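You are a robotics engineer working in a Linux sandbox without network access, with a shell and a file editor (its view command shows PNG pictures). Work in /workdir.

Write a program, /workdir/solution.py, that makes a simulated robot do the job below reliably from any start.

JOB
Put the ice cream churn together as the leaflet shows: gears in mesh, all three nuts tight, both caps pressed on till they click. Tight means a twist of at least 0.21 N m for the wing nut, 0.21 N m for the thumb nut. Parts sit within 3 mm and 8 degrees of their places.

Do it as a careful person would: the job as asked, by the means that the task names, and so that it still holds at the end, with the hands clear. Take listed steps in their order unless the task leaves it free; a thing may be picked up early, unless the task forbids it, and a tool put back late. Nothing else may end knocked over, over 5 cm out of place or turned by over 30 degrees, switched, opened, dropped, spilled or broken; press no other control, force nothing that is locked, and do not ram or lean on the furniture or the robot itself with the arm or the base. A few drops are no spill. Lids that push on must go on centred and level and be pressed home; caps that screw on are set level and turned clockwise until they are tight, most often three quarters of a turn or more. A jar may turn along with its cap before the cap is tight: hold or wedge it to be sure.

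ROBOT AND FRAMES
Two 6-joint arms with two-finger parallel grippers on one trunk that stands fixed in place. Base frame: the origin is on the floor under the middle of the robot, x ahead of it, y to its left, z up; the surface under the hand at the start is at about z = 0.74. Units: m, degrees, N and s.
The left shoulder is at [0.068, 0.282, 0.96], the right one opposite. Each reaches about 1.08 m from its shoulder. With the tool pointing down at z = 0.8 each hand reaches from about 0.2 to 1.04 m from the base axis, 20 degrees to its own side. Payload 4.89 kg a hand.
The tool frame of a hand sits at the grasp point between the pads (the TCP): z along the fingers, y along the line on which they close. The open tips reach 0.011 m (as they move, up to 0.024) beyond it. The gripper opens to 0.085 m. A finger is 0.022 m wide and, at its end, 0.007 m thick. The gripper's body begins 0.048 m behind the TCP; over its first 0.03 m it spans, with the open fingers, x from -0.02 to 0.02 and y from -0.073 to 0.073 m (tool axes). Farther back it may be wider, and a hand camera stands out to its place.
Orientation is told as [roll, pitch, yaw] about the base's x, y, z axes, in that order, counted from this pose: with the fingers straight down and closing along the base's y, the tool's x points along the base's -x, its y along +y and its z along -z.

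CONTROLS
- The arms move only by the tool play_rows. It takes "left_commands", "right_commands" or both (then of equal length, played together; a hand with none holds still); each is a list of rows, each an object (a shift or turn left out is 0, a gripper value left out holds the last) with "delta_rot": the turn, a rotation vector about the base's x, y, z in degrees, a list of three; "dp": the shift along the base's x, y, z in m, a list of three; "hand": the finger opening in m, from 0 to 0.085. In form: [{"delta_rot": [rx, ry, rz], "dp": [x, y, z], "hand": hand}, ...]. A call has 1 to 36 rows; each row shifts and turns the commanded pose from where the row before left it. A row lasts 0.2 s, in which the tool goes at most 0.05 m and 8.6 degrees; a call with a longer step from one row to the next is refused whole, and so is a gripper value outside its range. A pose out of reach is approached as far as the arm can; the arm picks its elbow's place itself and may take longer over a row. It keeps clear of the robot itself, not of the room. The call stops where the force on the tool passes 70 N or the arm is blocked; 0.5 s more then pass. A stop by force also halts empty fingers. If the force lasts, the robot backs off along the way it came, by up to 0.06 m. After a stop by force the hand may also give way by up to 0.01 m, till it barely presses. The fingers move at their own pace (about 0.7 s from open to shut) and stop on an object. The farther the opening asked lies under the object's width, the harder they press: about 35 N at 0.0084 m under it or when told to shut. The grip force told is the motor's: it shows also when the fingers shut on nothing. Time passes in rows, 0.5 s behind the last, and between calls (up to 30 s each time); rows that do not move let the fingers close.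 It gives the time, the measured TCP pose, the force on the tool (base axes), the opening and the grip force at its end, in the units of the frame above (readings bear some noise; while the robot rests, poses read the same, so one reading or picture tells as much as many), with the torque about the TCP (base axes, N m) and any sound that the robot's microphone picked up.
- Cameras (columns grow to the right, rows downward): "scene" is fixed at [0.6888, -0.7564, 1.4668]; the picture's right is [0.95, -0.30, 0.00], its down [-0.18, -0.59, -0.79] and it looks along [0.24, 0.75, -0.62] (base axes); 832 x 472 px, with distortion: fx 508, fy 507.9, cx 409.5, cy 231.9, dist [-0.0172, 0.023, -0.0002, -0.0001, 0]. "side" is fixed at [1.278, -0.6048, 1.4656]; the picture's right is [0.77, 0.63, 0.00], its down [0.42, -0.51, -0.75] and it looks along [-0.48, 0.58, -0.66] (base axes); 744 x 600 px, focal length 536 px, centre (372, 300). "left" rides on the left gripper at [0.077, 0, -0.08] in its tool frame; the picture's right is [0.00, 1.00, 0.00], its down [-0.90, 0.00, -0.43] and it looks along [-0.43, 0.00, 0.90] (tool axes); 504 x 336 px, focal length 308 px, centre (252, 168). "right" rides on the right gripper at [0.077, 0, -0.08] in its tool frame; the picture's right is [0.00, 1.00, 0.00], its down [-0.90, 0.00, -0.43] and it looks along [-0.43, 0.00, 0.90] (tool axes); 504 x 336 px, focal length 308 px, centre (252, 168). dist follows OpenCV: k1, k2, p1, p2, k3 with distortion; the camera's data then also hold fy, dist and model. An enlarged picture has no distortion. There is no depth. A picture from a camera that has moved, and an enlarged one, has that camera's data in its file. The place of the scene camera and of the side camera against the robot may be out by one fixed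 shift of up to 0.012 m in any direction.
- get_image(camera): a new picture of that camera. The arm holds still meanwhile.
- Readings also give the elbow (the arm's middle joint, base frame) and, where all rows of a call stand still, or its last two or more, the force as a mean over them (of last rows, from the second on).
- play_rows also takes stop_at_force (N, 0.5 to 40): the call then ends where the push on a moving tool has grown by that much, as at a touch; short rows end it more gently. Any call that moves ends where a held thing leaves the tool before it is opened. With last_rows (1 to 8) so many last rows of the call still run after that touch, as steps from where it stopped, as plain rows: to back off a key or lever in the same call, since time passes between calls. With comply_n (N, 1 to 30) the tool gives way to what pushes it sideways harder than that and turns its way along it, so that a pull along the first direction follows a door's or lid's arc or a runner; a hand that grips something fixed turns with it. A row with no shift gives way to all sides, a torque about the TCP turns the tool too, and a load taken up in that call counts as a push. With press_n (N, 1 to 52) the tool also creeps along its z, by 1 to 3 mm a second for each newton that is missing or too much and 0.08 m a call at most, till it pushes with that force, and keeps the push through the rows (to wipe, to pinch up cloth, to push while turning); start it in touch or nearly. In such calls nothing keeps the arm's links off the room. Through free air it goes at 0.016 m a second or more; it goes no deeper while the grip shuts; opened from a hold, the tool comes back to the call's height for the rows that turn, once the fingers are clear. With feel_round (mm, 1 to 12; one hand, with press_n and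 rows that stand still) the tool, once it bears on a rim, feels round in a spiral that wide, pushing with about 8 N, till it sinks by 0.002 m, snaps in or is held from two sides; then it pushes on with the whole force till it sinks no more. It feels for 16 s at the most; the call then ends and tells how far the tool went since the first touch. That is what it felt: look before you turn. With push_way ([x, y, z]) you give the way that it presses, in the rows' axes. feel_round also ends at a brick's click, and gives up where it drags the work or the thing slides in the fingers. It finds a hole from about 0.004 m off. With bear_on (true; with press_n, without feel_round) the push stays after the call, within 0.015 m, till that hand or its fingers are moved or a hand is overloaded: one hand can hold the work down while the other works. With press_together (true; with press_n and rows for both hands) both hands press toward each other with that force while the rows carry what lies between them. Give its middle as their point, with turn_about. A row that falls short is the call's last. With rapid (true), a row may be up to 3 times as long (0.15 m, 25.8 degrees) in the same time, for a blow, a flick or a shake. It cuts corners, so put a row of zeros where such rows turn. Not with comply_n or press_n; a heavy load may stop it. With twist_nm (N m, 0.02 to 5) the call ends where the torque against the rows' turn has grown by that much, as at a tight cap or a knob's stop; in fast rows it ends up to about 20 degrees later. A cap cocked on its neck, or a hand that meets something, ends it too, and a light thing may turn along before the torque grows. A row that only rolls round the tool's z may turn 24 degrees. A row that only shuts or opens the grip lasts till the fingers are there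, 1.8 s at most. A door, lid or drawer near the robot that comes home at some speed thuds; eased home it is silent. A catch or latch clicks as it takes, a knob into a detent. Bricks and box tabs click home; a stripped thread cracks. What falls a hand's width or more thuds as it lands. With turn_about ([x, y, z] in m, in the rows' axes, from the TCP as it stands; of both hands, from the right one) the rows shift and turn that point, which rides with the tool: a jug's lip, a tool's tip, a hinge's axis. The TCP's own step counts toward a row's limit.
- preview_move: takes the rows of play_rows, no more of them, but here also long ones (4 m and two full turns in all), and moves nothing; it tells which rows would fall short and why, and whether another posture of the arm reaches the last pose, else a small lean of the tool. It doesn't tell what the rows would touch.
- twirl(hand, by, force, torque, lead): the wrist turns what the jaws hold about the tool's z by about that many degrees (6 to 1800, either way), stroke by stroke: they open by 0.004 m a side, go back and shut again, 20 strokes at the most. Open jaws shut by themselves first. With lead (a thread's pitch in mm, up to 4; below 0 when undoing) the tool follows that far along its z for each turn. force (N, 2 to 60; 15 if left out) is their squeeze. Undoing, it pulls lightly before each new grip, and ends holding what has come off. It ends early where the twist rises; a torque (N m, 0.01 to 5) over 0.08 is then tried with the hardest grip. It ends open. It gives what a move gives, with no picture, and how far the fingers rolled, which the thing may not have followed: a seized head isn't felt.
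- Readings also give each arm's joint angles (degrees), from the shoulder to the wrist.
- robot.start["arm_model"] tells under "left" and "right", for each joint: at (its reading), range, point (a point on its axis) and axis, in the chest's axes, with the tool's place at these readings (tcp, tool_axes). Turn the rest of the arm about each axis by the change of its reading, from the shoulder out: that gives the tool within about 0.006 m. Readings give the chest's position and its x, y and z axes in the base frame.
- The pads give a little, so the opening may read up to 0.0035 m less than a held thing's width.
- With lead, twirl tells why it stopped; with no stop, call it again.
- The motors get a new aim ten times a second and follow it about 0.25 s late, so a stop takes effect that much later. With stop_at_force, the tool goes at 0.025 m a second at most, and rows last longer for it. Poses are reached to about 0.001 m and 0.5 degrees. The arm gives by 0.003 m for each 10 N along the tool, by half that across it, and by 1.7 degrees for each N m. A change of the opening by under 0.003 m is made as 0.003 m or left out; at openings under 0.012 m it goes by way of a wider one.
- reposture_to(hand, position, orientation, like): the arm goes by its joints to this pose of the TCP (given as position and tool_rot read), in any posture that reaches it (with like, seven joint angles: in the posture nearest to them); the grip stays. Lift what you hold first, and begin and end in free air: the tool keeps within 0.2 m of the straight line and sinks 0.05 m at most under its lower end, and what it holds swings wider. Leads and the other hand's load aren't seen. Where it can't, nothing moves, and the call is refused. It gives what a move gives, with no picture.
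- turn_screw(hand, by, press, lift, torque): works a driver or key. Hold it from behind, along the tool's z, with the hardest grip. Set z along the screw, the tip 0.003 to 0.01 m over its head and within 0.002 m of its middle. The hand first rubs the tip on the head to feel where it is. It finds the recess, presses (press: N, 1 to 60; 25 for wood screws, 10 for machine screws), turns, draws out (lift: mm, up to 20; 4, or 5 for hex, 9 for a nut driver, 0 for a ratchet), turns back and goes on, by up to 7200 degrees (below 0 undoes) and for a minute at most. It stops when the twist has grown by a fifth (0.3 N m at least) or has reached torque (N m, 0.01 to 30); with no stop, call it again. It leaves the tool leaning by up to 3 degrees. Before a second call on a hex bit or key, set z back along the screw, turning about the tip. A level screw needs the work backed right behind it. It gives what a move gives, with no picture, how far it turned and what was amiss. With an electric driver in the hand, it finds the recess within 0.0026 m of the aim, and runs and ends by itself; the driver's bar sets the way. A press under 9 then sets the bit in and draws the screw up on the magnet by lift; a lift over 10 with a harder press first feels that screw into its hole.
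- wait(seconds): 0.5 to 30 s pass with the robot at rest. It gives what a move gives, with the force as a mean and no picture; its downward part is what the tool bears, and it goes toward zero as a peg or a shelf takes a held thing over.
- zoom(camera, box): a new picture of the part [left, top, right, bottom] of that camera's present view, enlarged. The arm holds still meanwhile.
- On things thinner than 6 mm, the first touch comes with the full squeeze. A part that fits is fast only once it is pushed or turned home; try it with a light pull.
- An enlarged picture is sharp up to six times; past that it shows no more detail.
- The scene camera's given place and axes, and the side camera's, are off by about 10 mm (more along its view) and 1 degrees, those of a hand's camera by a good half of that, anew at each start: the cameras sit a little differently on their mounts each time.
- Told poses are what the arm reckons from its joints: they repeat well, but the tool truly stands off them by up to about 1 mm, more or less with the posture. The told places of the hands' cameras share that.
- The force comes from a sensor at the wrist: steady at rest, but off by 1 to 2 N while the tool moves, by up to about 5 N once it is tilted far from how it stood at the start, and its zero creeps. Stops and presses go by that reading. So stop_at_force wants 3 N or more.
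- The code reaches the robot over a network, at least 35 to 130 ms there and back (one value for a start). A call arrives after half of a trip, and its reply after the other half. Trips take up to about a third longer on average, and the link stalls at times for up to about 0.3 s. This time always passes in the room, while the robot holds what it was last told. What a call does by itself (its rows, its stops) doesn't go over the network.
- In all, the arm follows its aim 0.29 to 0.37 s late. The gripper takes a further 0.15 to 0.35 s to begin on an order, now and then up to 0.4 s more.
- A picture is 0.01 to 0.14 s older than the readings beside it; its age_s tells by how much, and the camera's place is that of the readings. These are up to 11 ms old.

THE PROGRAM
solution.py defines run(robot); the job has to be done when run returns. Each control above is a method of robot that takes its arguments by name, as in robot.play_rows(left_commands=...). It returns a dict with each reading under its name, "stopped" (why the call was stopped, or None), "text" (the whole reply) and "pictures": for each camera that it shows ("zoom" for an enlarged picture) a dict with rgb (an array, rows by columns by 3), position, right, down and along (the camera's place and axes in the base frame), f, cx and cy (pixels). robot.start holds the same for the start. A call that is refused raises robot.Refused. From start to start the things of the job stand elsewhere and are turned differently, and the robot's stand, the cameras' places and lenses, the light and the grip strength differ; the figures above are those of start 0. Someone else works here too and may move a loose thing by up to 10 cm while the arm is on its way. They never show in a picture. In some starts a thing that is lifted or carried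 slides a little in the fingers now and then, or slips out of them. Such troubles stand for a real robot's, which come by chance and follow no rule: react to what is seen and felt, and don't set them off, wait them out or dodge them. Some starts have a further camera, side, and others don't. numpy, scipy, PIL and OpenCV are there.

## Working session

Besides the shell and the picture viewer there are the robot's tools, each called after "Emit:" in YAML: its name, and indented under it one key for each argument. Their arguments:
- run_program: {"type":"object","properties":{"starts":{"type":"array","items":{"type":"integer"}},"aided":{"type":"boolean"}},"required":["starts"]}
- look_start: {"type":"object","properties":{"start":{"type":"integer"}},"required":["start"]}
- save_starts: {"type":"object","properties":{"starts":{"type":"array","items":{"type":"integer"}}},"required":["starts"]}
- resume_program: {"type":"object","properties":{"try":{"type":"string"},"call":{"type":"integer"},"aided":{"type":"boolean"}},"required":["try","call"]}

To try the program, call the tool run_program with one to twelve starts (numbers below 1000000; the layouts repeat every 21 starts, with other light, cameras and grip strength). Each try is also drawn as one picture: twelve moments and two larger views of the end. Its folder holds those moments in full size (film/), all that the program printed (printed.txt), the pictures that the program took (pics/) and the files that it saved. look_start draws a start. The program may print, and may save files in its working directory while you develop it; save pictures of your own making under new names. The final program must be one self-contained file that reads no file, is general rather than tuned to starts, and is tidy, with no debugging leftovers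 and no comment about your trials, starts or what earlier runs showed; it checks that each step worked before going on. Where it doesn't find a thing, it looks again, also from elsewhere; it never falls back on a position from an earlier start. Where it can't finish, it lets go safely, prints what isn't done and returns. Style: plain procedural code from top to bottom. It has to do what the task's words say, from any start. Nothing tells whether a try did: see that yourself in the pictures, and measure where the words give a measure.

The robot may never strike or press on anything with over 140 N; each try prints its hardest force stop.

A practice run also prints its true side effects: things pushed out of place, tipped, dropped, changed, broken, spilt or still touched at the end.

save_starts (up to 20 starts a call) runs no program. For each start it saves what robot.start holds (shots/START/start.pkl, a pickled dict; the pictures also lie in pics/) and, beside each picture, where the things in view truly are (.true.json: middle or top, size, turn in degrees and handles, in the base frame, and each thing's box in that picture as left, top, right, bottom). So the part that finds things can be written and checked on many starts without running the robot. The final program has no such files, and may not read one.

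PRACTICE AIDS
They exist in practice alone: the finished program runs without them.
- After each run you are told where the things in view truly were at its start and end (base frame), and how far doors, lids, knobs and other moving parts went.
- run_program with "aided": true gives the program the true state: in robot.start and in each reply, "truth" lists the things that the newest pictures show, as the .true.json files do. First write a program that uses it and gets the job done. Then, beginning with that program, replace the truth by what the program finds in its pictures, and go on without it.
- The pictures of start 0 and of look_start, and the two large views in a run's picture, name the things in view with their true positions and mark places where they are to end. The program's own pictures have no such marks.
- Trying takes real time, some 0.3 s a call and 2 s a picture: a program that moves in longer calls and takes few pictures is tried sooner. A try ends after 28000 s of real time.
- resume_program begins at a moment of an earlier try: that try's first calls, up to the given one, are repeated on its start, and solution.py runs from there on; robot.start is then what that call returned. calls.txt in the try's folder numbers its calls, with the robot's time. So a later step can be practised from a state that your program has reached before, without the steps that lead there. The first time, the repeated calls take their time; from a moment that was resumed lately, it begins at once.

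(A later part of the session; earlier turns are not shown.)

```bash
cd /workdir && for s in 37 44; do echo == $s; grep -v "^  spot" runs/046_start$s/log.txt | awk '/CHECK frame/{f=1} /CHECK grip call/{f=0} f' | grep -v "slide\|settle[12] " | cut -c1-185; done
```

```text
== 37
CHECK frame call 341 t 630.9 real 1070
  #348 settle3 tub 0.69 [724.8   2.8 739.8] yaw -94.0 lean [0. 0.] moved [-0.3 -0.3 -0.2] 0.0
  #360 took wing nut 1 left tilt 0 roll 61 op 0.0161 N 21.0
  #364 play_ {'stop_at_force': 4} l 671.3 [0.7318, 0.1128, 0.9321] [0.3, -0.2, -19.2] F [0.2, 0.2, 1.0] T [-0.03, 0.08, 0.02] op 0.0161 20.4 the force
  pecked wing nut 1 [ 0.5 -0.1 -0. ] yaw -0.1 lean [-0.2  0.3] calls 2
  #424 play_ {'twist_nm': 0.16} l 793.4 [0.7324, 0.1129, 0.926] [0.1, 0.0, -43.8] F [0.2, 0.7, 0.1] T [0.02, 0.03, -0.08] op 0.0161 20.8 the torque grew by the amount asked; the command
The wing nut 1 is tight at 0.33 N m.
  #445 settle3 wing nut 1 0.62 [732.5 112.6 900.4] yaw 143.3 lean [-1.6  2. ] moved [0.1 0.  0.6] 25.5
  fitted wing nut 1 [-110.     0.1  160.6] yaw -122.7 lean [0. 0.]
CHECK wing nut 1 call 445 t 820.3 real 1355
  #451 settle3 tub 0.73 [725.4   2.7 739.6] yaw -94.0 lean [0. 0.] moved [ 0.6 -0.1 -0.2] 0.0
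  #465 took wing nut 2 left tilt 0 roll 78 op 0.0161 N 20.3
  #471 play_ {'stop_at_force': 4} l 862.8 [0.7183, -0.107, 0.9329] [0.0, 0.5, -34.9] F [-1.1, 0.4, -7.4] T [0.13, -0.04, 0.0] op 0.0161 20.8 the force
  pecked wing nut 2 [-0.5 -0.2  0.6] yaw 0.3 lean [-0.1 -0.5] calls 4
  #537 play_ {'twist_nm': 0.16} l 989.6 [0.7178, -0.1068, 0.9302] [0.2, 0.0, -54.3] F [0.2, -0.8, -0.1] T [0.09, -0.01, -0.09] op 0.0161 20.6 the torque grew by the amount asked; the co
The wing nut 2 is tight at 0.33 N m.
  #558 settle3 wing nut 2 0.76 [ 717.1 -107.2  900.2] yaw -44.6 lean [-0.5 -0. ] moved [-0.8 -0.1  0.6] 27.7
  fitted wing nut 2 [110.2  -0.8 160.6] yaw 49.3 lean [0. 0.]
CHECK wing nut 2 call 558 t 1016.5 real 1644
  #565 settle3 dasher 0.83 [725.1   4.2 757.3] yaw -93.8 lean [0. 0.] moved [-1.6  1.5  0. ] 0.0
  #579 took large gear right tilt 8 roll -13 op 0.022 N 20.9
  #584 play_ {'stop_at_force': 4} r 1062.3 [0.7226, 0.0046, 0.9353] [0.4, -8.2, -3.6] F [-0.2, 0.6, 0.9] T [-0.08, 0.0, 0.01] op 0.022 20.3 the force
  pecked large gear [ 0.2  0.3 -0.7] yaw 0.0 lean [-0.1 -0.2] calls 3
  #592 settle3 large gear 0.94 [725.1   4.6 900.1] yaw -3.7 lean [-0.1 -0. ] moved [ 0.   0.4 -0.7] 0.0
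  fitted large gear [ -0.5   1.2 160.5] yaw 90.2 lean [0. 0.]
CHECK large gear call 592 t 1074.5 real 1695
  #598 settle3 frame 0.91 [725.1   2.8 890.3] yaw -94.3 lean [0. 0.] moved [ 1.7 -1.3 -0.1] -0.3
  #612 took small gear right tilt 8 roll 1 op 0.0279 N 20.8
  #618 play_ {'stop_at_force': 4} r 1118.3 [0.7195, -0.0477, 0.9752] [0.1, -7.8, 22.0] F [0.1, 0.7, -0.5] T [-0.11, 0.01, -0.01] op 0.0279 21.0 the force
  #620 play_ {'stop_at_force': 4} r 1121.9 [0.7191, -0.0477, 0.9443] [0.1, -7.9, 22.0] F [-0.3, 0.2, 1.4] T [-0.01, -0.07, 0.02] op 0.0279 20.3 the force
  pecked small gear [0.2 0.3 0.1] yaw -0.1 lean [-0.2 -0.1] calls 6
  #628 settle3 small gear 0.84 [721.1 -47.1 900.7] yaw 96.9 lean [0.  0.1] moved [-0.3 -0.1  0.4] 0.1
  fitted small gear [ 50.1  -1.  161.1] yaw -169.2 lean [0. 0.]
CHECK small gear call 628 t 1135.1 real 1756
  #634 settle3 dasher 0.88 [725.1   4.3 757.2] yaw -93.8 lean [0. 0.] moved [-1.6  1.5 -0.1] 0.0
  #648 took shaft cap right tilt 0 roll 7 op 0.0177 N 20.6
  #654 play_ {'stop_at_force': 4} r 1178.8 [0.7251, 0.0046, 0.9472] [0.1, -0.5, -4.4] F [0.3, 0.2, 1.5] T [-0.04, 0.03, 0.03] op 0.0177 20.4 the force
  pecked shaft cap [-0.   0.4 -0.1] yaw -0.3 lean [ 0.1 -0.4] calls 4
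  #660 play_ {'stop_at_force': 4} r 1185.8 [0.7255, 0.0045, 0.9575] [-0.1, -0.1, -3.9] F [0.0, 0.4, 1.9] T [-0.07, 0.01, 0.03] op 0.0 11.0 the force
  #661 NEWS play_rows ['heard: snap']
  #661 play_ {'press_n': 50} r 1188.6 [0.7256, 0.0047, 0.9558] [0.2, -0.8, -3.9] F [-4.7, -2.2, 49.7] T [-0.2, 0.26, 0.02] op 0.0 11.1 
The shaft cap has clicked home.
  #668 settle3 shaft cap 0.90 [725.3   4.3 919.6] yaw -4.1 lean [ 0.  -0.1] moved [ 0.2 -0.1  0.6] -0.0
  fitted shaft cap [ -0.1   1.4 180. ] yaw 89.9 lean [0. 0.]
CHECK shaft cap call 668 t 1201.3 real 1859
  #674 settle3 small gear 0.77 [721.1 -46.9 900.2] yaw 96.8 lean [0. 0.] moved [ 1.6 -1.2 -0.5] -0.0
  #688 took crank right tilt 0 roll -101 op 0.0301 N 20.4
  SLID crank [ 0.4 -0.  -0.4] yaw 0.0 lean [-0.  -0.3]
  #693 play_ {'stop_at_force': 4} r 1240.5 [0.7218, -0.0472, 0.9621] [0.2, 0.0, 6.5] F [0.2, 0.5, 0.3] T [-0.06, -0.02, 0.04] op 0.0301 20.4 the force
  pecked crank [-0.1  0.1 -0.5] yaw -0.0 lean [-0.1  0. ] calls 3
  #705 settle3 crank 0.92 [721.3 -47.7 936.5] yaw -172.4 lean [-0.3 -0. ] moved [ 0.3 -0.8  0.1] -0.2
  fitted crank [ 50.9  -0.6 196.9] yaw -78.4 lean [0. 0.]
CHECK crank call 705 t 1262.7 real 2140
  #711 settle3 small gear 0.66 [721.4 -47.1 900.6] yaw 97.2 lean [0. 0.] moved [ 0.3 -0.1  0.4] 0.3
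  #723 took thumb nut right tilt 0 roll -80 op 0.0267 N 21.0
  #729 play_ {'stop_at_force': 4} r 1307.1 [0.7213, -0.0479, 0.983] [-0.2, -0.5, 7.6] F [0.4, 1.0, 0.2] T [-0.12, 0.07, 0.03] op 0.0267 20.9 the force
  #732 play_ {'stop_at_force': 4} r 1310.5 [0.722, -0.0467, 0.98] [0.2, -0.3, 7.1] F [0.3, 0.7, 1.9] T [-0.12, 0.01, 0.05] op 0.0267 21.2 the force
  pecked thumb nut [-0.5  0.5 -0.2] yaw -0.2 lean [0.  0.1] calls 7
  #767 play_ {'twist_nm': 0.16} r 1407.6 [0.7208, -0.0464, 0.9735] [0.3, 0.1, -105.5] F [0.3, 0.8, 0.4] T [0.02, 0.07, -0.14] op 0.0267 20.6 the torque grew by the amount asked; the com
  #798 play_ {'twist_nm': 0.16} r 1447.0 [0.7215, -0.047, 0.9745] [-0.1, 0.1, 165.8] F [1.0, 1.5, -0.1] T [0.02, 0.02, -0.2] op 0.0264 20.7 the torque grew by the amount asked; the comm
The thumb nut is tight at 0.26 N m.
  #842 settle3 thumb nut 0.69 [720.3 -47.3 946.9] yaw 172.9 lean [-1.   1.1] moved [-1.1 -0.2 -0. ] -0.0
  fitted thumb nut [ 50.5  -2.  207.3] yaw -93.1 lean [0. 0.]
CHECK thumb nut call 845 t 1508.0 real 3906
  #851 settle3 crank 0.88 [720.8 -47.6 936.5] yaw -173.3 lean [0. 0.] moved [-0.9  0.3 -0.1] -0.9
  #865 took grip right tilt 0 roll 1 op 0.0239 N 20.7
  #870 play_ {'stop_at_force': 4} r 1548.0 [0.6555, -0.0551, 0.9865] [-0.2, -0.2, 21.8] F [0.0, 0.8, 0.9] T [-0.11, 0.03, 0.05] op 0.0239 20.6 the force
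  pecked grip [ 0.3  0.  -0.1] yaw 0.2 lean [ 0.  -0.3] calls 3
  #878 settle3 grip 0.85 [655.8 -55.2 945.9] yaw 21.9 lean [-0.3 -0.8] moved [0.6 0.1 0.4] 0.0
  fitted grip [ 63.  -64.9 206.2] yaw 115.9 lean [0. 0.]
== 44
CHECK frame call 344 t 632.2 real 1067
  #351 settle3 tub 0.68 [724.6  15.9 738.8] yaw -85.7 lean [0. 0.] moved [-0.4  0.  -0.8] 0.0
  #365 took wing nut 1 left tilt 0 roll 82 op 0.016 N 22.7
  #371 play_ {'stop_at_force': 4} l 677.4 [0.7176, 0.1255, 0.9315] [-0.1, 0.2, -11.3] F [0.6, -0.3, 1.3] T [0.02, 0.05, 0.0] op 0.016 22.6 the force
  pecked wing nut 1 [-0.2 -0.2  0.1] yaw -0.0 lean [-0.  -0.1] calls 4
  #427 play_ {'twist_nm': 0.16} l 798.4 [0.7165, 0.1256, 0.9256] [-0.1, -0.1, -38.6] F [0.5, -0.2, 0.1] T [0.03, 0.07, -0.1] op 0.016 22.3 the torque grew by the amount asked; the comma
The wing nut 1 is tight at 0.33 N m.
  #448 settle3 wing nut 1 0.80 [716.6 125.6 899.6] yaw 150.8 lean [0.  0.2] moved [ 0.3 -0.1  0.8] 27.9
  fitted wing nut 1 [-109.9    0.3  160.8] yaw -123.6 lean [0. 0.]
CHECK wing nut 1 call 448 t 824.7 real 1357
  #454 settle3 tub 0.70 [724.6  16.  738.4] yaw -85.7 lean [0. 0.] moved [ 0.   0.1 -0.4] 0.0
  #466 took wing nut 2 left tilt 0 roll -68 op 0.016 N 22.4
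  #472 play_ {'stop_at_force': 4} l 862.6 [0.7327, -0.0938, 0.9311] [0.2, -0.1, -26.7] F [0.8, 0.4, 1.2] T [-0.06, 0.04, -0.02] op 0.016 22.8 the force
  pecked wing nut 2 [-0.2  0.1  0.1] yaw -0.1 lean [ 0.2 -0.1] calls 4
  #532 play_ {'twist_nm': 0.16} l 986.6 [0.7332, -0.0945, 0.9247] [-0.2, -0.4, -51.1] F [1.1, -1.0, 0.5] T [-0.09, 0.16, -0.12] op 0.016 22.6 the torque grew by the amount asked; the co
The wing nut 2 is tight at 0.33 N m.
  #553 settle3 wing nut 2 0.77 [732.4 -93.8 899.5] yaw -41.8 lean [-0.4 -0. ] moved [-0.5 -0.1  1.1] 28.0
  fitted wing nut 2 [110.1  -0.5 161.1] yaw 43.9 lean [0. 0.]
CHECK wing nut 2 call 553 t 1013.3 real 1636
  #560 settle3 dasher 0.80 [726.1  16.3 756.8] yaw -84.8 lean [0. 0.] moved [ 0.7 -0.6  0.9] 0.0
  #574 took large gear right tilt 8 roll 40 op 0.0218 N 23.0
  #580 play_ {'stop_at_force': 4} r 1061.3 [0.7244, 0.0154, 0.9531] [0.1, -8.3, 5.1] F [-0.4, -0.2, -0.7] T [0.06, -0.08, 0.03] op 0.0218 22.5 the force
  #583 play_ {'stop_at_force': 4} r 1065.2 [0.7235, 0.0167, 0.9358] [0.1, -8.3, 5.1] F [-0.7, -0.2, 0.3] T [0.05, -0.13, 0.05] op 0.0218 23.2 the force
  pecked large gear [ 0.6  0.5 -0.6] yaw 0.0 lean [-0.  -0.2] calls 7
  #591 settle3 large gear 0.92 [725.5  16.6 899.9] yaw 95.0 lean [ 0.  -0.1] moved [-0.6  0.3 -0.3] -0.3
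  fitted large gear [ -1.2   0.3 161.6] yaw -179.4 lean [0. 0.]
CHECK large gear call 591 t 1077.7 real 1697
  #597 settle3 frame 0.86 [725.2  16.1 889.8] yaw -86.0 lean [0. 0.] moved [-0.4  0.4 -0. ] -0.1
  #611 took small gear right tilt 0 roll -19 op 0.0281 N 23.2
  #617 play_ {'stop_at_force': 4} r 1121.2 [0.7285, -0.0338, 0.9426] [-0.6, -0.3, 14.8] F [-0.4, 0.2, 0.7] T [0.01, -0.12, 0.04] op 0.0281 23.0 the force
  pecked small gear [ 0.1 -0.4  0. ] yaw -0.1 lean [-0.2 -0.2] calls 4
  #625 settle3 small gear 0.79 [728.9 -34.2 900.3] yaw 14.7 lean [0.1 0.1] moved [ 0.1 -0.4  0.5] 0.2
  fitted small gear [ 50.1   0.1 161.9] yaw 100.4 lean [0. 0.]
CHECK small gear call 625 t 1133.9 real 1757
  #631 settle3 dasher 0.91 [726.1  16.6 757. ] yaw -84.8 lean [0. 0.] moved [ 0.4 -0.1  0.2] 0.0
  #642 took shaft cap right tilt 0 roll 4 op 0.0175 N 22.5
  #647 play_ {'stop_at_force': 4} r 1172.2 [0.7261, 0.0167, 0.9465] [-0.1, 0.1, 4.9] F [-0.8, -0.6, 1.5] T [0.08, -0.16, 0.02] op 0.0175 22.2 the force
  pecked shaft cap [-0.2 -0.1 -0.7] yaw -0.1 lean [0.  0.2] calls 3
  #652 play_ {'stop_at_force': 4} r 1178.2 [0.7261, 0.0169, 0.9573] [-0.1, 0.1, 4.9] F [-0.6, -0.5, 2.3] T [0.08, -0.12, 0.04] op 0.0 12.9 the force
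  #653 NEWS play_rows ['heard: snap']
  #653 play_ {'press_n': 50} r 1180.9 [0.7257, 0.0174, 0.9557] [0.1, -0.6, 4.9] F [-7.6, -3.7, 49.6] T [-0.16, 0.13, 0.02] op 0.0 13.1 
The shaft cap has clicked home.
  #660 settle3 shaft cap 0.89 [726.1  16.7 918.8] yaw 5.1 lean [0.  0.1] moved [-0.  0. -0.] 0.0
  fitted shaft cap [ -0.9   0.8 180.4] yaw 90.8 lean [0. 0.]
CHECK shaft cap call 660 t 1193.7 real 1856
  #666 settle3 small gear 0.75 [729.  -34.  899.9] yaw 14.8 lean [0. 0.] moved [-0.3  0.4 -0.4] 0.0
  #680 took crank right tilt 0 roll -110 op 0.03 N 22.7
  #686 play_ {'stop_at_force': 4} r 1233.5 [0.7293, -0.0337, 0.9608] [0.0, -0.3, 14.7] F [-1.1, -0.4, 0.9] T [0.05, -0.15, 0.03] op 0.03 22.5 the force
  pecked crank [-0.5 -0.3 -0.5] yaw 0.2 lean [0.  0.3] calls 4
  #698 settle3 crank 0.85 [729.3 -34.2 936.3] yaw -163.9 lean [-0.6 -0.3] moved [ 0.3 -0.3  0.1] 0.1
  fitted crank [ 50.4   0.5 197.9] yaw -78.3 lean [0. 0.]
CHECK crank call 698 t 1255.1 real 2134
  #704 settle3 small gear 0.70 [729.  -33.8 900.4] yaw 15.9 lean [0. 0.] moved [0.  0.1 0.4] 1.1
  #718 took thumb nut right tilt 0 roll -4 op 0.0269 N 22.7
  #724 play_ {'stop_at_force': 4} r 1299.5 [0.7292, -0.0334, 0.9796] [-0.3, -0.3, 16.0] F [-1.2, -0.4, 1.6] T [0.09, -0.19, 0.03] op 0.0269 23.3 the force
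  pecked thumb nut [ 0.5  0.3 -0.4] yaw -0.3 lean [-0.1 -0.1] calls 4
  #761 play_ {'twist_nm': 0.16} r 1402.0 [0.7283, -0.0333, 0.9732] [0.1, 0.1, -88.9] F [-1.9, 0.5, 0.4] T [0.08, -0.18, -0.16] op 0.0269 22.7 the torque grew by the amount asked; the co
The thumb nut is tight at 0.26 N m.
  #805 settle3 thumb nut 0.67 [728.8 -34.1 946.4] yaw -66.4 lean [-0.6 -0.2] moved [-0.2 -0.3 -0.3] 0.0
  fitted thumb nut [ 50.5  -0.1 208. ] yaw 19.3 lean [0. 0.]
CHECK thumb nut call 808 t 1463.4 real 3655
  #814 settle3 crank 0.88 [728.7 -34.3 936. ] yaw -164.8 lean [0. 0.] moved [-0.7 -0.2 -0.3] -0.9
  #826 took grip right tilt 0 roll -3 op 0.0242 N 22.8
  #831 play_ {'stop_at_force': 4} r 1502.3 [0.6646, -0.0518, 0.9865] [-0.4, -0.1, 15.2] F [-0.8, -0.6, 1.3] T [0.09, -0.09, 0.02] op 0.0242 23.1 the force
  pecked grip [-0.2 -0.4 -0.1] yaw 0.0 lean [-0.2 -0. ] calls 3
  #839 settle3 grip 0.78 [665.3 -52.1 945. ] yaw 15.2 lean [-0.1 -1. ] moved [ 0.3 -0.6 -0. ] 0.0
  fitted grip [ 63.5 -64.1 206.6] yaw 100.9 lean [0. 0.]
```

```bash
cd /workdir && ls && wc -l src/*.py && cat mk.sh && cat src/40_motion.py src/50_world.py
```

```text
X0.pkl
XS.pkl
__pycache__
a.txt
cal0.py
cal1.py
col.py
dbg.py
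dev.py
e.py
ed.py
exp.py
geo0.pkl
geo1.pkl
m3.py
m4.py
m5.py
meas1.py
meas2.py
mk.sh
mon.txt
mont.py
p1.py
p10.py
p11.py
p12.py
p13.py
p14.py
p15.py
p16.py
p17.py
p18.py
p19.py
p2.py
p3.py
p4.py
p5.py
p6.py
p7.py
p8.py
p9.py
pics
runs
see.py
shots
solution.py
src
src_028
src_030
src_036
src_037
src_038
src_043
src_044
src_046
src_old
start0
summ.py
summ2.py
summ3.py
t1.py
t10.py
t11.py
t12.py
t13.py
t13b.py
t14.py
t15.py
t16.py
t17.py
t18.py
t19.py
t2.py
t20.py
t21.py
t22.py
t23.py
t24.py
t25.py
t26.py
t27.py
t28.py
t29.py
t3.py
t4.py
t5.py
t6.py
t7.py
t8.py
t9.py
v
xl.py
xlib.py
   254 src/10_geometry.py
   166 src/20_shapes.py
   200 src/30_fit.py
   127 src/35_detect.py
   175 src/40_motion.py
   185 src/50_world.py
   358 src/60_look.py
   307 src/70_handle.py
   417 src/80_steps.py
  2189 total
#!/bin/bash
# usage: mk.sh exp.py [state.pkl ...] -> dev solution
cd /workdir; cat src/*.py dbg.py "$1" > solution.py; shift
if [ -n "$1" ]; then python3 - "$@" <<'P'
import sys,base64,zlib,pickle
L=[]
for f in sys.argv[1:]:
    b=open(f,'rb').read(); L.append(base64.b64encode(zlib.compress(b))); print(f,'resume at call',pickle.loads(b)[0])
open('solution.py','a').write('\nSTATE=%r\n'%L)
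P
fi
python3 -m py_compile solution.py


# ---------------------------------------------------------------- the arms

SIDE = {"left": 1.0, "right": -1.0}
OTHER = {"left": "right", "right": "left"}
DOWN = frame(turn=(0, 180, 0))
MOUNT = frame((0.077, 0, -0.08)) @ frame(turn=(0, -25.4, 0)) @ frame(turn=(0, 0, 90))
ARM_OFFSET, WRIST_LINK, HAND_LENGTH, ARM_LENGTH = 0.134, 0.100, 0.242, 0.817
WRIST_RANGE = 165.0
TABLE_HEIGHT = 0.74

# what is known at present: the readings, the poses of the parts, what each hand holds, what is fitted
now = {}


class Trouble(Exception):
    """A step did not work."""


def tool_pose(position, yaw=0.0, tilt=0.0):
    """The tool pointing down at that yaw; tilt > 0 swings the fingers away from the camera's side."""
    return frame(position, (0, 0, yaw)) @ frame(turn=(0, -tilt, 0)) @ DOWN


def arm_heading(hand, pose):
    wrist = pose[:3, 3] - HAND_LENGTH * pose[:3, 2] - now["shoulder"][hand]
    return bearing(wrist) + SIDE[hand] * np.degrees(np.arcsin(min(1.0, ARM_OFFSET / np.hypot(*wrist[:2]))))


def lean_and_yaw(hand, pose):
    """The tool's lean from straight down (a rotation vector) and its yaw on the branch that the wrist has."""
    axis = np.cross(-UP, pose[:3, 2])
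    lean = axis / (np.linalg.norm(axis) + 1e-12) * np.degrees(np.arccos(np.clip(-pose[2, 2], -1, 1)))
    facing = arm_heading(hand, pose)
    return lean, facing + wrap(yaw_of(frame(turn=-lean) @ pose @ DOWN) - facing)


def wrist_link(hand, pose):
    """The level normal of the arm's plane, and the direction of the link between the first two wrist joints."""
    normal = heading(arm_heading(hand, pose) + 90)
    link = np.cross(pose[:3, 2], normal)
    return normal, link / np.linalg.norm(link)


def wrist_joints(hand, pose):
    """The two wrist joints behind the tool and the end of the forearm."""
    normal, link = wrist_link(hand, pose)
    second = pose[:3, 3] - HAND_LENGTH * pose[:3, 2]
    first = second - WRIST_LINK * link
    return np.array([second, first, first - ((first - now["shoulder"][hand]) @ normal) * normal])


def stretch(hand, pose):
    """The distance from shoulder to wrist, and the angle of the last joint, with the tool at the pose."""
    link = wrist_link(hand, pose)[1]
    roll = np.degrees(np.arctan2(link @ pose[:3, 1], -link @ pose[:3, 0]))
    return np.linalg.norm(wrist_joints(hand, pose)[2] - now["shoulder"][hand]), roll


def reachable(hand, pose, spare=0.008):
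    length, roll = stretch(hand, pose)
    return length < ARM_LENGTH - spare and abs(roll) < WRIST_RANGE


def note(reply):
    """Take over the readings of a reply."""
    for hand in SIDE:
        if hand + "_position" in reply:
            pose = frame(reply[hand + "_position"])
            pose[:3, :3] = Rotation.from_euler("xyz", reply[hand + "_tool_rot"], degrees=True).as_matrix()
            now["tool"][hand] = pose @ DOWN
            now["force"][hand] = np.array(reply[hand + "_contact_force"])
            now["torque"][hand] = np.array(reply[hand + "_ft_torque"])
            now["opening"][hand] = reply[hand + "_opening"]
    now["reply"] = reply
    return reply


def between(hand, start, end, step=0.04, angle=8.0):
    """Evenly spaced poses from start (left out) to end."""
    (lean0, yaw0), (lean1, yaw1) = lean_and_yaw(hand, start), lean_and_yaw(hand, end)
    shift = end[:3, 3] - start[:3, 3]
    count = int(np.ceil(max(np.linalg.norm(shift) / step, (np.linalg.norm(lean1 - lean0) + abs(yaw1 - yaw0)) / angle) - 1e-4))
    return [frame(start[:3, 3] + share * shift, lean0 + share * (lean1 - lean0))
            @ frame(turn=(0, 0, yaw0 + share * (yaw1 - yaw0))) @ DOWN for share in np.linspace(0, 1, count + 1)[1:]]


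def play(hand, poses, opening=None, **options):
    """Send the tool through the poses, one row each. Returns why it stopped, or None."""
    path = [now["aim"][hand], *(poses or [now["aim"][hand]])]
    rows = [{"dp": (end[:3, 3] - start[:3, 3]).tolist(), "delta_rot": turn_between(start, end).tolist()}
            for start, end in zip(path, path[1:])]
    if opening is not None:
        rows[0]["hand"] = float(np.clip(opening, 0, 0.085))
    for first in range(0, len(rows), 36):
        stopped = note(now["robot"].play_rows(**{hand + "_commands": rows[first:first + 36]}, **options))["stopped"]
        if stopped:
            break
    aim, tool = path[-1], now["tool"][hand]
    if stopped:
        passed = [nudged(start, share * np.append(row["dp"], row["delta_rot"]))
                  for start, row in zip(path, rows) for share in np.linspace(0, 1, 81)]
        aim = min(passed, key=lambda pose: np.linalg.norm(pose[:3] - tool[:3], axis=0) @ (0.02, 0.02, 0.02, 1))
    if "press_n" in options:
        aim = shifted(aim, tool[:3, 2] * (tool[:3, 2] @ (tool - aim)[:3, 3]))
    astray = np.linalg.norm((aim - tool)[:3, 3]) > 0.004 or np.linalg.norm(turn_between(aim, tool)) > 2.5
    now["aim"][hand] = tool if astray else aim
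    return stopped


def go(hand, *poses, opening=None, step=0.047, angle=8.0, **options):
    """Move in straight lines through the poses."""
    path = [now["aim"][hand]]
    for pose in poses:
        path += between(hand, path[-1], pose, step, angle)
    return play(hand, path[1:], opening, **options)


def move(hand, *poses, **options):
    """Go through the poses in free air."""
    stopped = go(hand, *poses, **options)
    if stopped:
        raise Trouble("the " + hand + " hand was stopped on its way: " + stopped)


def trim(hand, pose, within=0.0004, tries=3):
    """In free air, correct the aim until the measured tool is at the pose."""
    for _ in range(tries):
        miss, twist = pose[:3, 3] - now["tool"][hand][:3, 3], turn_between(now["tool"][hand], pose)
        if np.hypot(*miss[:2]) < within and abs(miss[2]) < 2 * within and np.linalg.norm(twist) < 0.35:
            break
        move(hand, nudged(now["aim"][hand], np.concatenate([miss, twist])))
    now["aim"][hand] = pose if np.linalg.norm(pose[:3, 3] - now["tool"][hand][:3, 3]) < 0.002 else now["tool"][hand]


def set_jaws(hand, opening):
    play(hand, [], opening)
    return now["opening"][hand]


# ---------------------------------------------------------------- the hand cameras

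def camera_at(hand, tool):
    return tool @ MOUNT @ now["correction"][hand]


def picture(hand, points=None, border=0.0):
    """A view from the hand's camera, enlarged around the points (plus a border, in m) if there are any."""
    camera = camera_at(hand, now["tool"][hand])
    if points is None:
        taken = now["robot"].get_image(camera=hand)["pictures"][hand]
    else:
        lens = now["lens"][hand]
        size, pixels = np.array(lens["size"], float), project(lens, points, camera)
        extra = border * lens["f"] / np.linalg.norm(np.mean(points, 0) - camera[:3, 3])
        low, high = np.clip(pixels.min(0) - extra, 0, size), np.clip(pixels.max(0) + extra, 0, size)
        half = size / 2 * np.clip(((high - low) / size).max(), 1 / 6, 1)
        middle = np.clip((low + high) / 2, half, size - half)
        box = [int(round(value)) for value in (*(middle - half), *(middle + half))]
        taken = now["robot"].zoom(camera=hand, box=box)["pictures"]["zoom"]
    return make_view(taken, now["tool"][hand], now["opening"][hand], now["correction"][hand])


def wake(robot):
    now.clear()
    for key in ("tool", "force", "torque", "opening", "shoulder", "lens", "correction", "table", "parts", "held", "bias"):
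        now[key] = {}
    note(robot.start)
    now.update(robot=robot, aim=dict(now["tool"]), fitted=["tub"], views=[], surveys=0, refuted=[], failed=[],
               seat=np.zeros(3), lost=set(), stowed={"dasher", "slat 1", "slat 2"})
    for hand in SIDE:
        now["shoulder"][hand] = np.array(robot.start["chest position"]) + robot.start["arm_model"][hand]["point"][0]
        now["lens"][hand] = lens_of(robot.start["pictures"][hand])
        now["correction"][hand], now["table"][hand] = np.eye(4), TABLE_HEIGHT


# ---------------------------------------------------------------- where things are, and room for the hands

COARSE_SKINS = {kind: skin(shape, 0.006 if len(skin(shape, 0.006)) < 800 else 0.012) for kind, (shape, _) in KINDS.items()}
SIZES = {kind: np.linalg.norm(points, axis=1).max() for kind, points in COARSE_SKINS.items()}
SKINS = {kind: skin(shape, 0.002 if SIZES[kind] < 0.1 else 0.004) for kind, (shape, _) in KINDS.items()}


def kind_of(name):
    return name.rstrip(" 12")


def fallen(name):
    return toppled(now["parts"][name])


def shape_of(name, pose=None):
    """A part's shape, with the edges that show as it lies at its known pose or at the one given."""
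    lies = toppled(now["parts"][name] if pose is None else pose) and kind_of(name) in RESTS
    return KINDS[kind_of(name)][0] + (RESTS[kind_of(name)][1] if lies else [])


def symmetry_of(name, pose):
    """The turn about the upright after which the part looks the same (0: any)."""
    return KINDS[kind_of(name)][1] if abs(pose[2, 2]) > 0.995 else 360


def pose_of(name):
    for hand, (held, hold) in now["held"].items():
        if held == name:
            return now["tool"][hand] @ hold
    return now["parts"][name]


def scenery(*left_out):
    """The poses, by name, of all known things but those."""
    return {name: pose_of(name) for name in now["parts"] if name not in left_out}


def on_churn(name):
    if name not in now["parts"]:
        return False
    position = pose_of(name)[:3, 3] - pose_of("tub")[:3, 3]
    return position[2] > 0.008 and np.hypot(*position[:2]) < 0.125


def with_load(name):
    """The part, and if it is the tub, all that it carries."""
    return [name] + [other for other in now["parts"] if name == "tub" and on_churn(other)]


def body_of(name, pose=None):
    return apply(pose_of(name) if pose is None else pose, COARSE_SKINS[kind_of(name)])


def middle_of(name, pose=None):
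    body = body_of(name, pose)
    return (body.min(0) + body.max(0)) / 2


def laid(name, pose, spot):
    """The pose shifted so that the part rests on the spot, with its middle over it."""
    foot = np.append(middle_of(name, pose)[:2], apply(pose, SKINS[kind_of(name)])[:, 2].min())
    return shifted(pose, spot - foot)


def cloud_of(places):
    return np.vstack([np.full((1, 3), 9.0)] + [apply(pose, SKINS[kind_of(name)]) for name, pose in places.items()])


def segment_distance(points, start, end):
    along = end - start
    share = np.clip((points - start) @ along / (along @ along + 1e-12), 0, 1)
    return np.linalg.norm(points - start - share[:, None] * along, axis=1)


def hand_room(hand, tool, opening, cloud):
    """The least distance from the gripper and wrist to the cloud's points, and from its bulk to the table."""
    shape = gripper_shape(opening)
    local = apply(inverse(tool), cloud)
    near = local[(local[:, 2] < 0.05) & (np.abs(local[:, 0] - 0.02) < 0.105) & (np.abs(local[:, 1]) < 0.12)]
    room = min(0.025, depth_outside(shape, near).min(initial=1.0))
    bulk = np.vstack([corners_of(item) for item in shape[:4] if item[0] == "box"])
    room = min(room, apply(tool, bulk)[:, 2].min() - now["table"][hand])
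    joints = wrist_joints(hand, tool)
    if joints[:, 2].min() < cloud[1:, 2].max(initial=0) + 0.09:
        room = min(room, *(segment_distance(cloud, a, b).min() - 0.06 for a, b in zip(joints, joints[1:])))
    return min(room, joints[:, 2].min() - 0.06 - now["table"][hand])


def part_room(name, pose, places):
    """The least distance from a part at the pose to the other things."""
    body, room = body_of(name, pose), 0.05
    for other, place in places.items():
        if np.linalg.norm(body - place[:3, 3], axis=1).min() < 0.05 + SIZES[kind_of(other)]:
            room = min(room, depth_outside(shape_of(other, place), apply(inverse(place), body)).min())
    return room


def raised(hand, pose, height):
    """The pose at that height (if it is lower), drawn toward the shoulder as far as the arm needs."""
    pose = shifted(pose, (0, 0, max(0.0, height - pose[2, 3])))
    inward = heading(bearing(now["shoulder"][hand] - pose[:3, 3]))
    while stretch(hand, pose)[0] > ARM_LENGTH - 0.008:
        pose = shifted(pose, 0.004 * inward)
    return pose


def way_out(hand, pose, opening):
    """The pose, if it is low beside the churn, moved away as far as it takes for the hand to go straight up."""
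    if "tub" not in now["parts"] or not 0.1 < gap(pose[:3, 3], pose_of("tub")[:3, 3]) < 0.3:
        return pose
    cloud = cloud_of({name: pose_of(name) for name in now["fitted"]})
    outward = heading(bearing(pose[:3, 3] - pose_of("tub")[:3, 3]))
    heights = np.arange(pose[2, 3] + 0.02, pose_of("tub")[2, 3] + 0.15, 0.02)
    for _ in range(15):
        if all(hand_room(hand, raised(hand, pose, height), opening, cloud) > 0.008 for height in heights):
            break
        pose = shifted(pose, 0.01 * outward)
    return pose


def sagged(steps, free):
    """Way points through every other step, each as low as is free, with gentle slopes between."""
    heights = []
    for tool in steps:
        while free(shifted(tool, -0.015 * UP)):
            tool = shifted(tool, -0.015 * UP)
        heights.append(tool[2, 3])
    points = []
    for i in sorted({*range(0, len(steps), 2), len(steps) - 1}):
        height = np.max(heights - 0.04 * np.maximum(np.abs(np.arange(len(steps)) - i) - 2, 0))
        points.append(shifted(steps[i], (height - steps[i][2, 3]) * UP))
    return points


def route(hand, goal, opening):
    """Way points to the goal that keep the hand clear of things, and a load as near the bench as they allow."""
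    held, hold = now["held"].get(hand, (None, None))
    places = scenery(held)
    cloud = cloud_of(places)

    def free(tool):
        return (hand_room(hand, tool, opening, cloud) > 0.018
                and (not held or part_room(held, tool @ hold, places) > 0.018
                     and body_of(held, tool @ hold)[:, 2].min() > now["table"][hand] + 0.018))

    start, end = (way_out(hand, pose, opening) for pose in (now["aim"][hand], goal))
    for height in np.arange((min if held else max)(start[2, 3], end[2, 3]), 1.22, 0.02):
        first, last = raised(hand, start, height), raised(hand, end, height)
        steps = [first] + between(hand, first, last, 0.02, 12.0)
        if held:
            bend = shifted(last, 0.55 * (first - last)[:3, 3])
            bend = raised(hand, turned(bend, (0, 0, arm_heading(hand, bend) - arm_heading(hand, last))), 0.0)
            steps = [first] + between(hand, first, bend, 0.022, 8.0) + between(hand, bend, last, 0.022, 8.0)
        if all(map(free, steps)):
            return [start, *(sagged(steps, free) if held else (first, last)), end, goal]
    raise Trouble("there is no free way for the " + hand + " hand")


def travel(hand, goal, opening=None):
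    """Take the hand, and what it holds, to the goal over the top of things."""
    if gap(now["aim"][OTHER[hand]][:3, 3], goal[:3, 3]) < 0.35 and "gripper" not in now["parts"]:
        park(OTHER[hand])
    move(hand, *route(hand, goal, max(now["opening"][hand], opening or 0.0)), opening=opening)


def park(hand):
    goal = tool_pose(now["shoulder"][hand] + (0.48, 0.0, 0.1))
    if gap(now["aim"][hand][:3, 3], goal[:3, 3]) > 0.01:
        move(hand, *route(hand, goal, now["opening"][hand]))


def touch(hand, name, point, reach):
    """Bring the shut finger tips down on a point of a part. Returns the height at which they meet it."""
    cloud, yaw = cloud_of(scenery(name)), lean_and_yaw(hand, now["aim"][hand])[1]
    tools = [tool_pose(point + tip_reach(0.0) * UP, yaw + swing) for swing in (0, 45, -45, 90, -90, 180)]
    tool = max(tools, key=lambda tool: (reachable(hand, tool), min(0.004, hand_room(hand, tool, 0.0, cloud))))
    travel(hand, shifted(tool, reach * UP), 0.0)
    set_jaws(hand, 0.0)
    trim(hand, shifted(tool, reach * UP))
    if not go(hand, shifted(tool, -reach * UP), stop_at_force=4):
        raise Trouble("the " + name + " can't be felt where it should be")
    return now["tool"][hand][2, 3] - tip_reach(0.0)
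```

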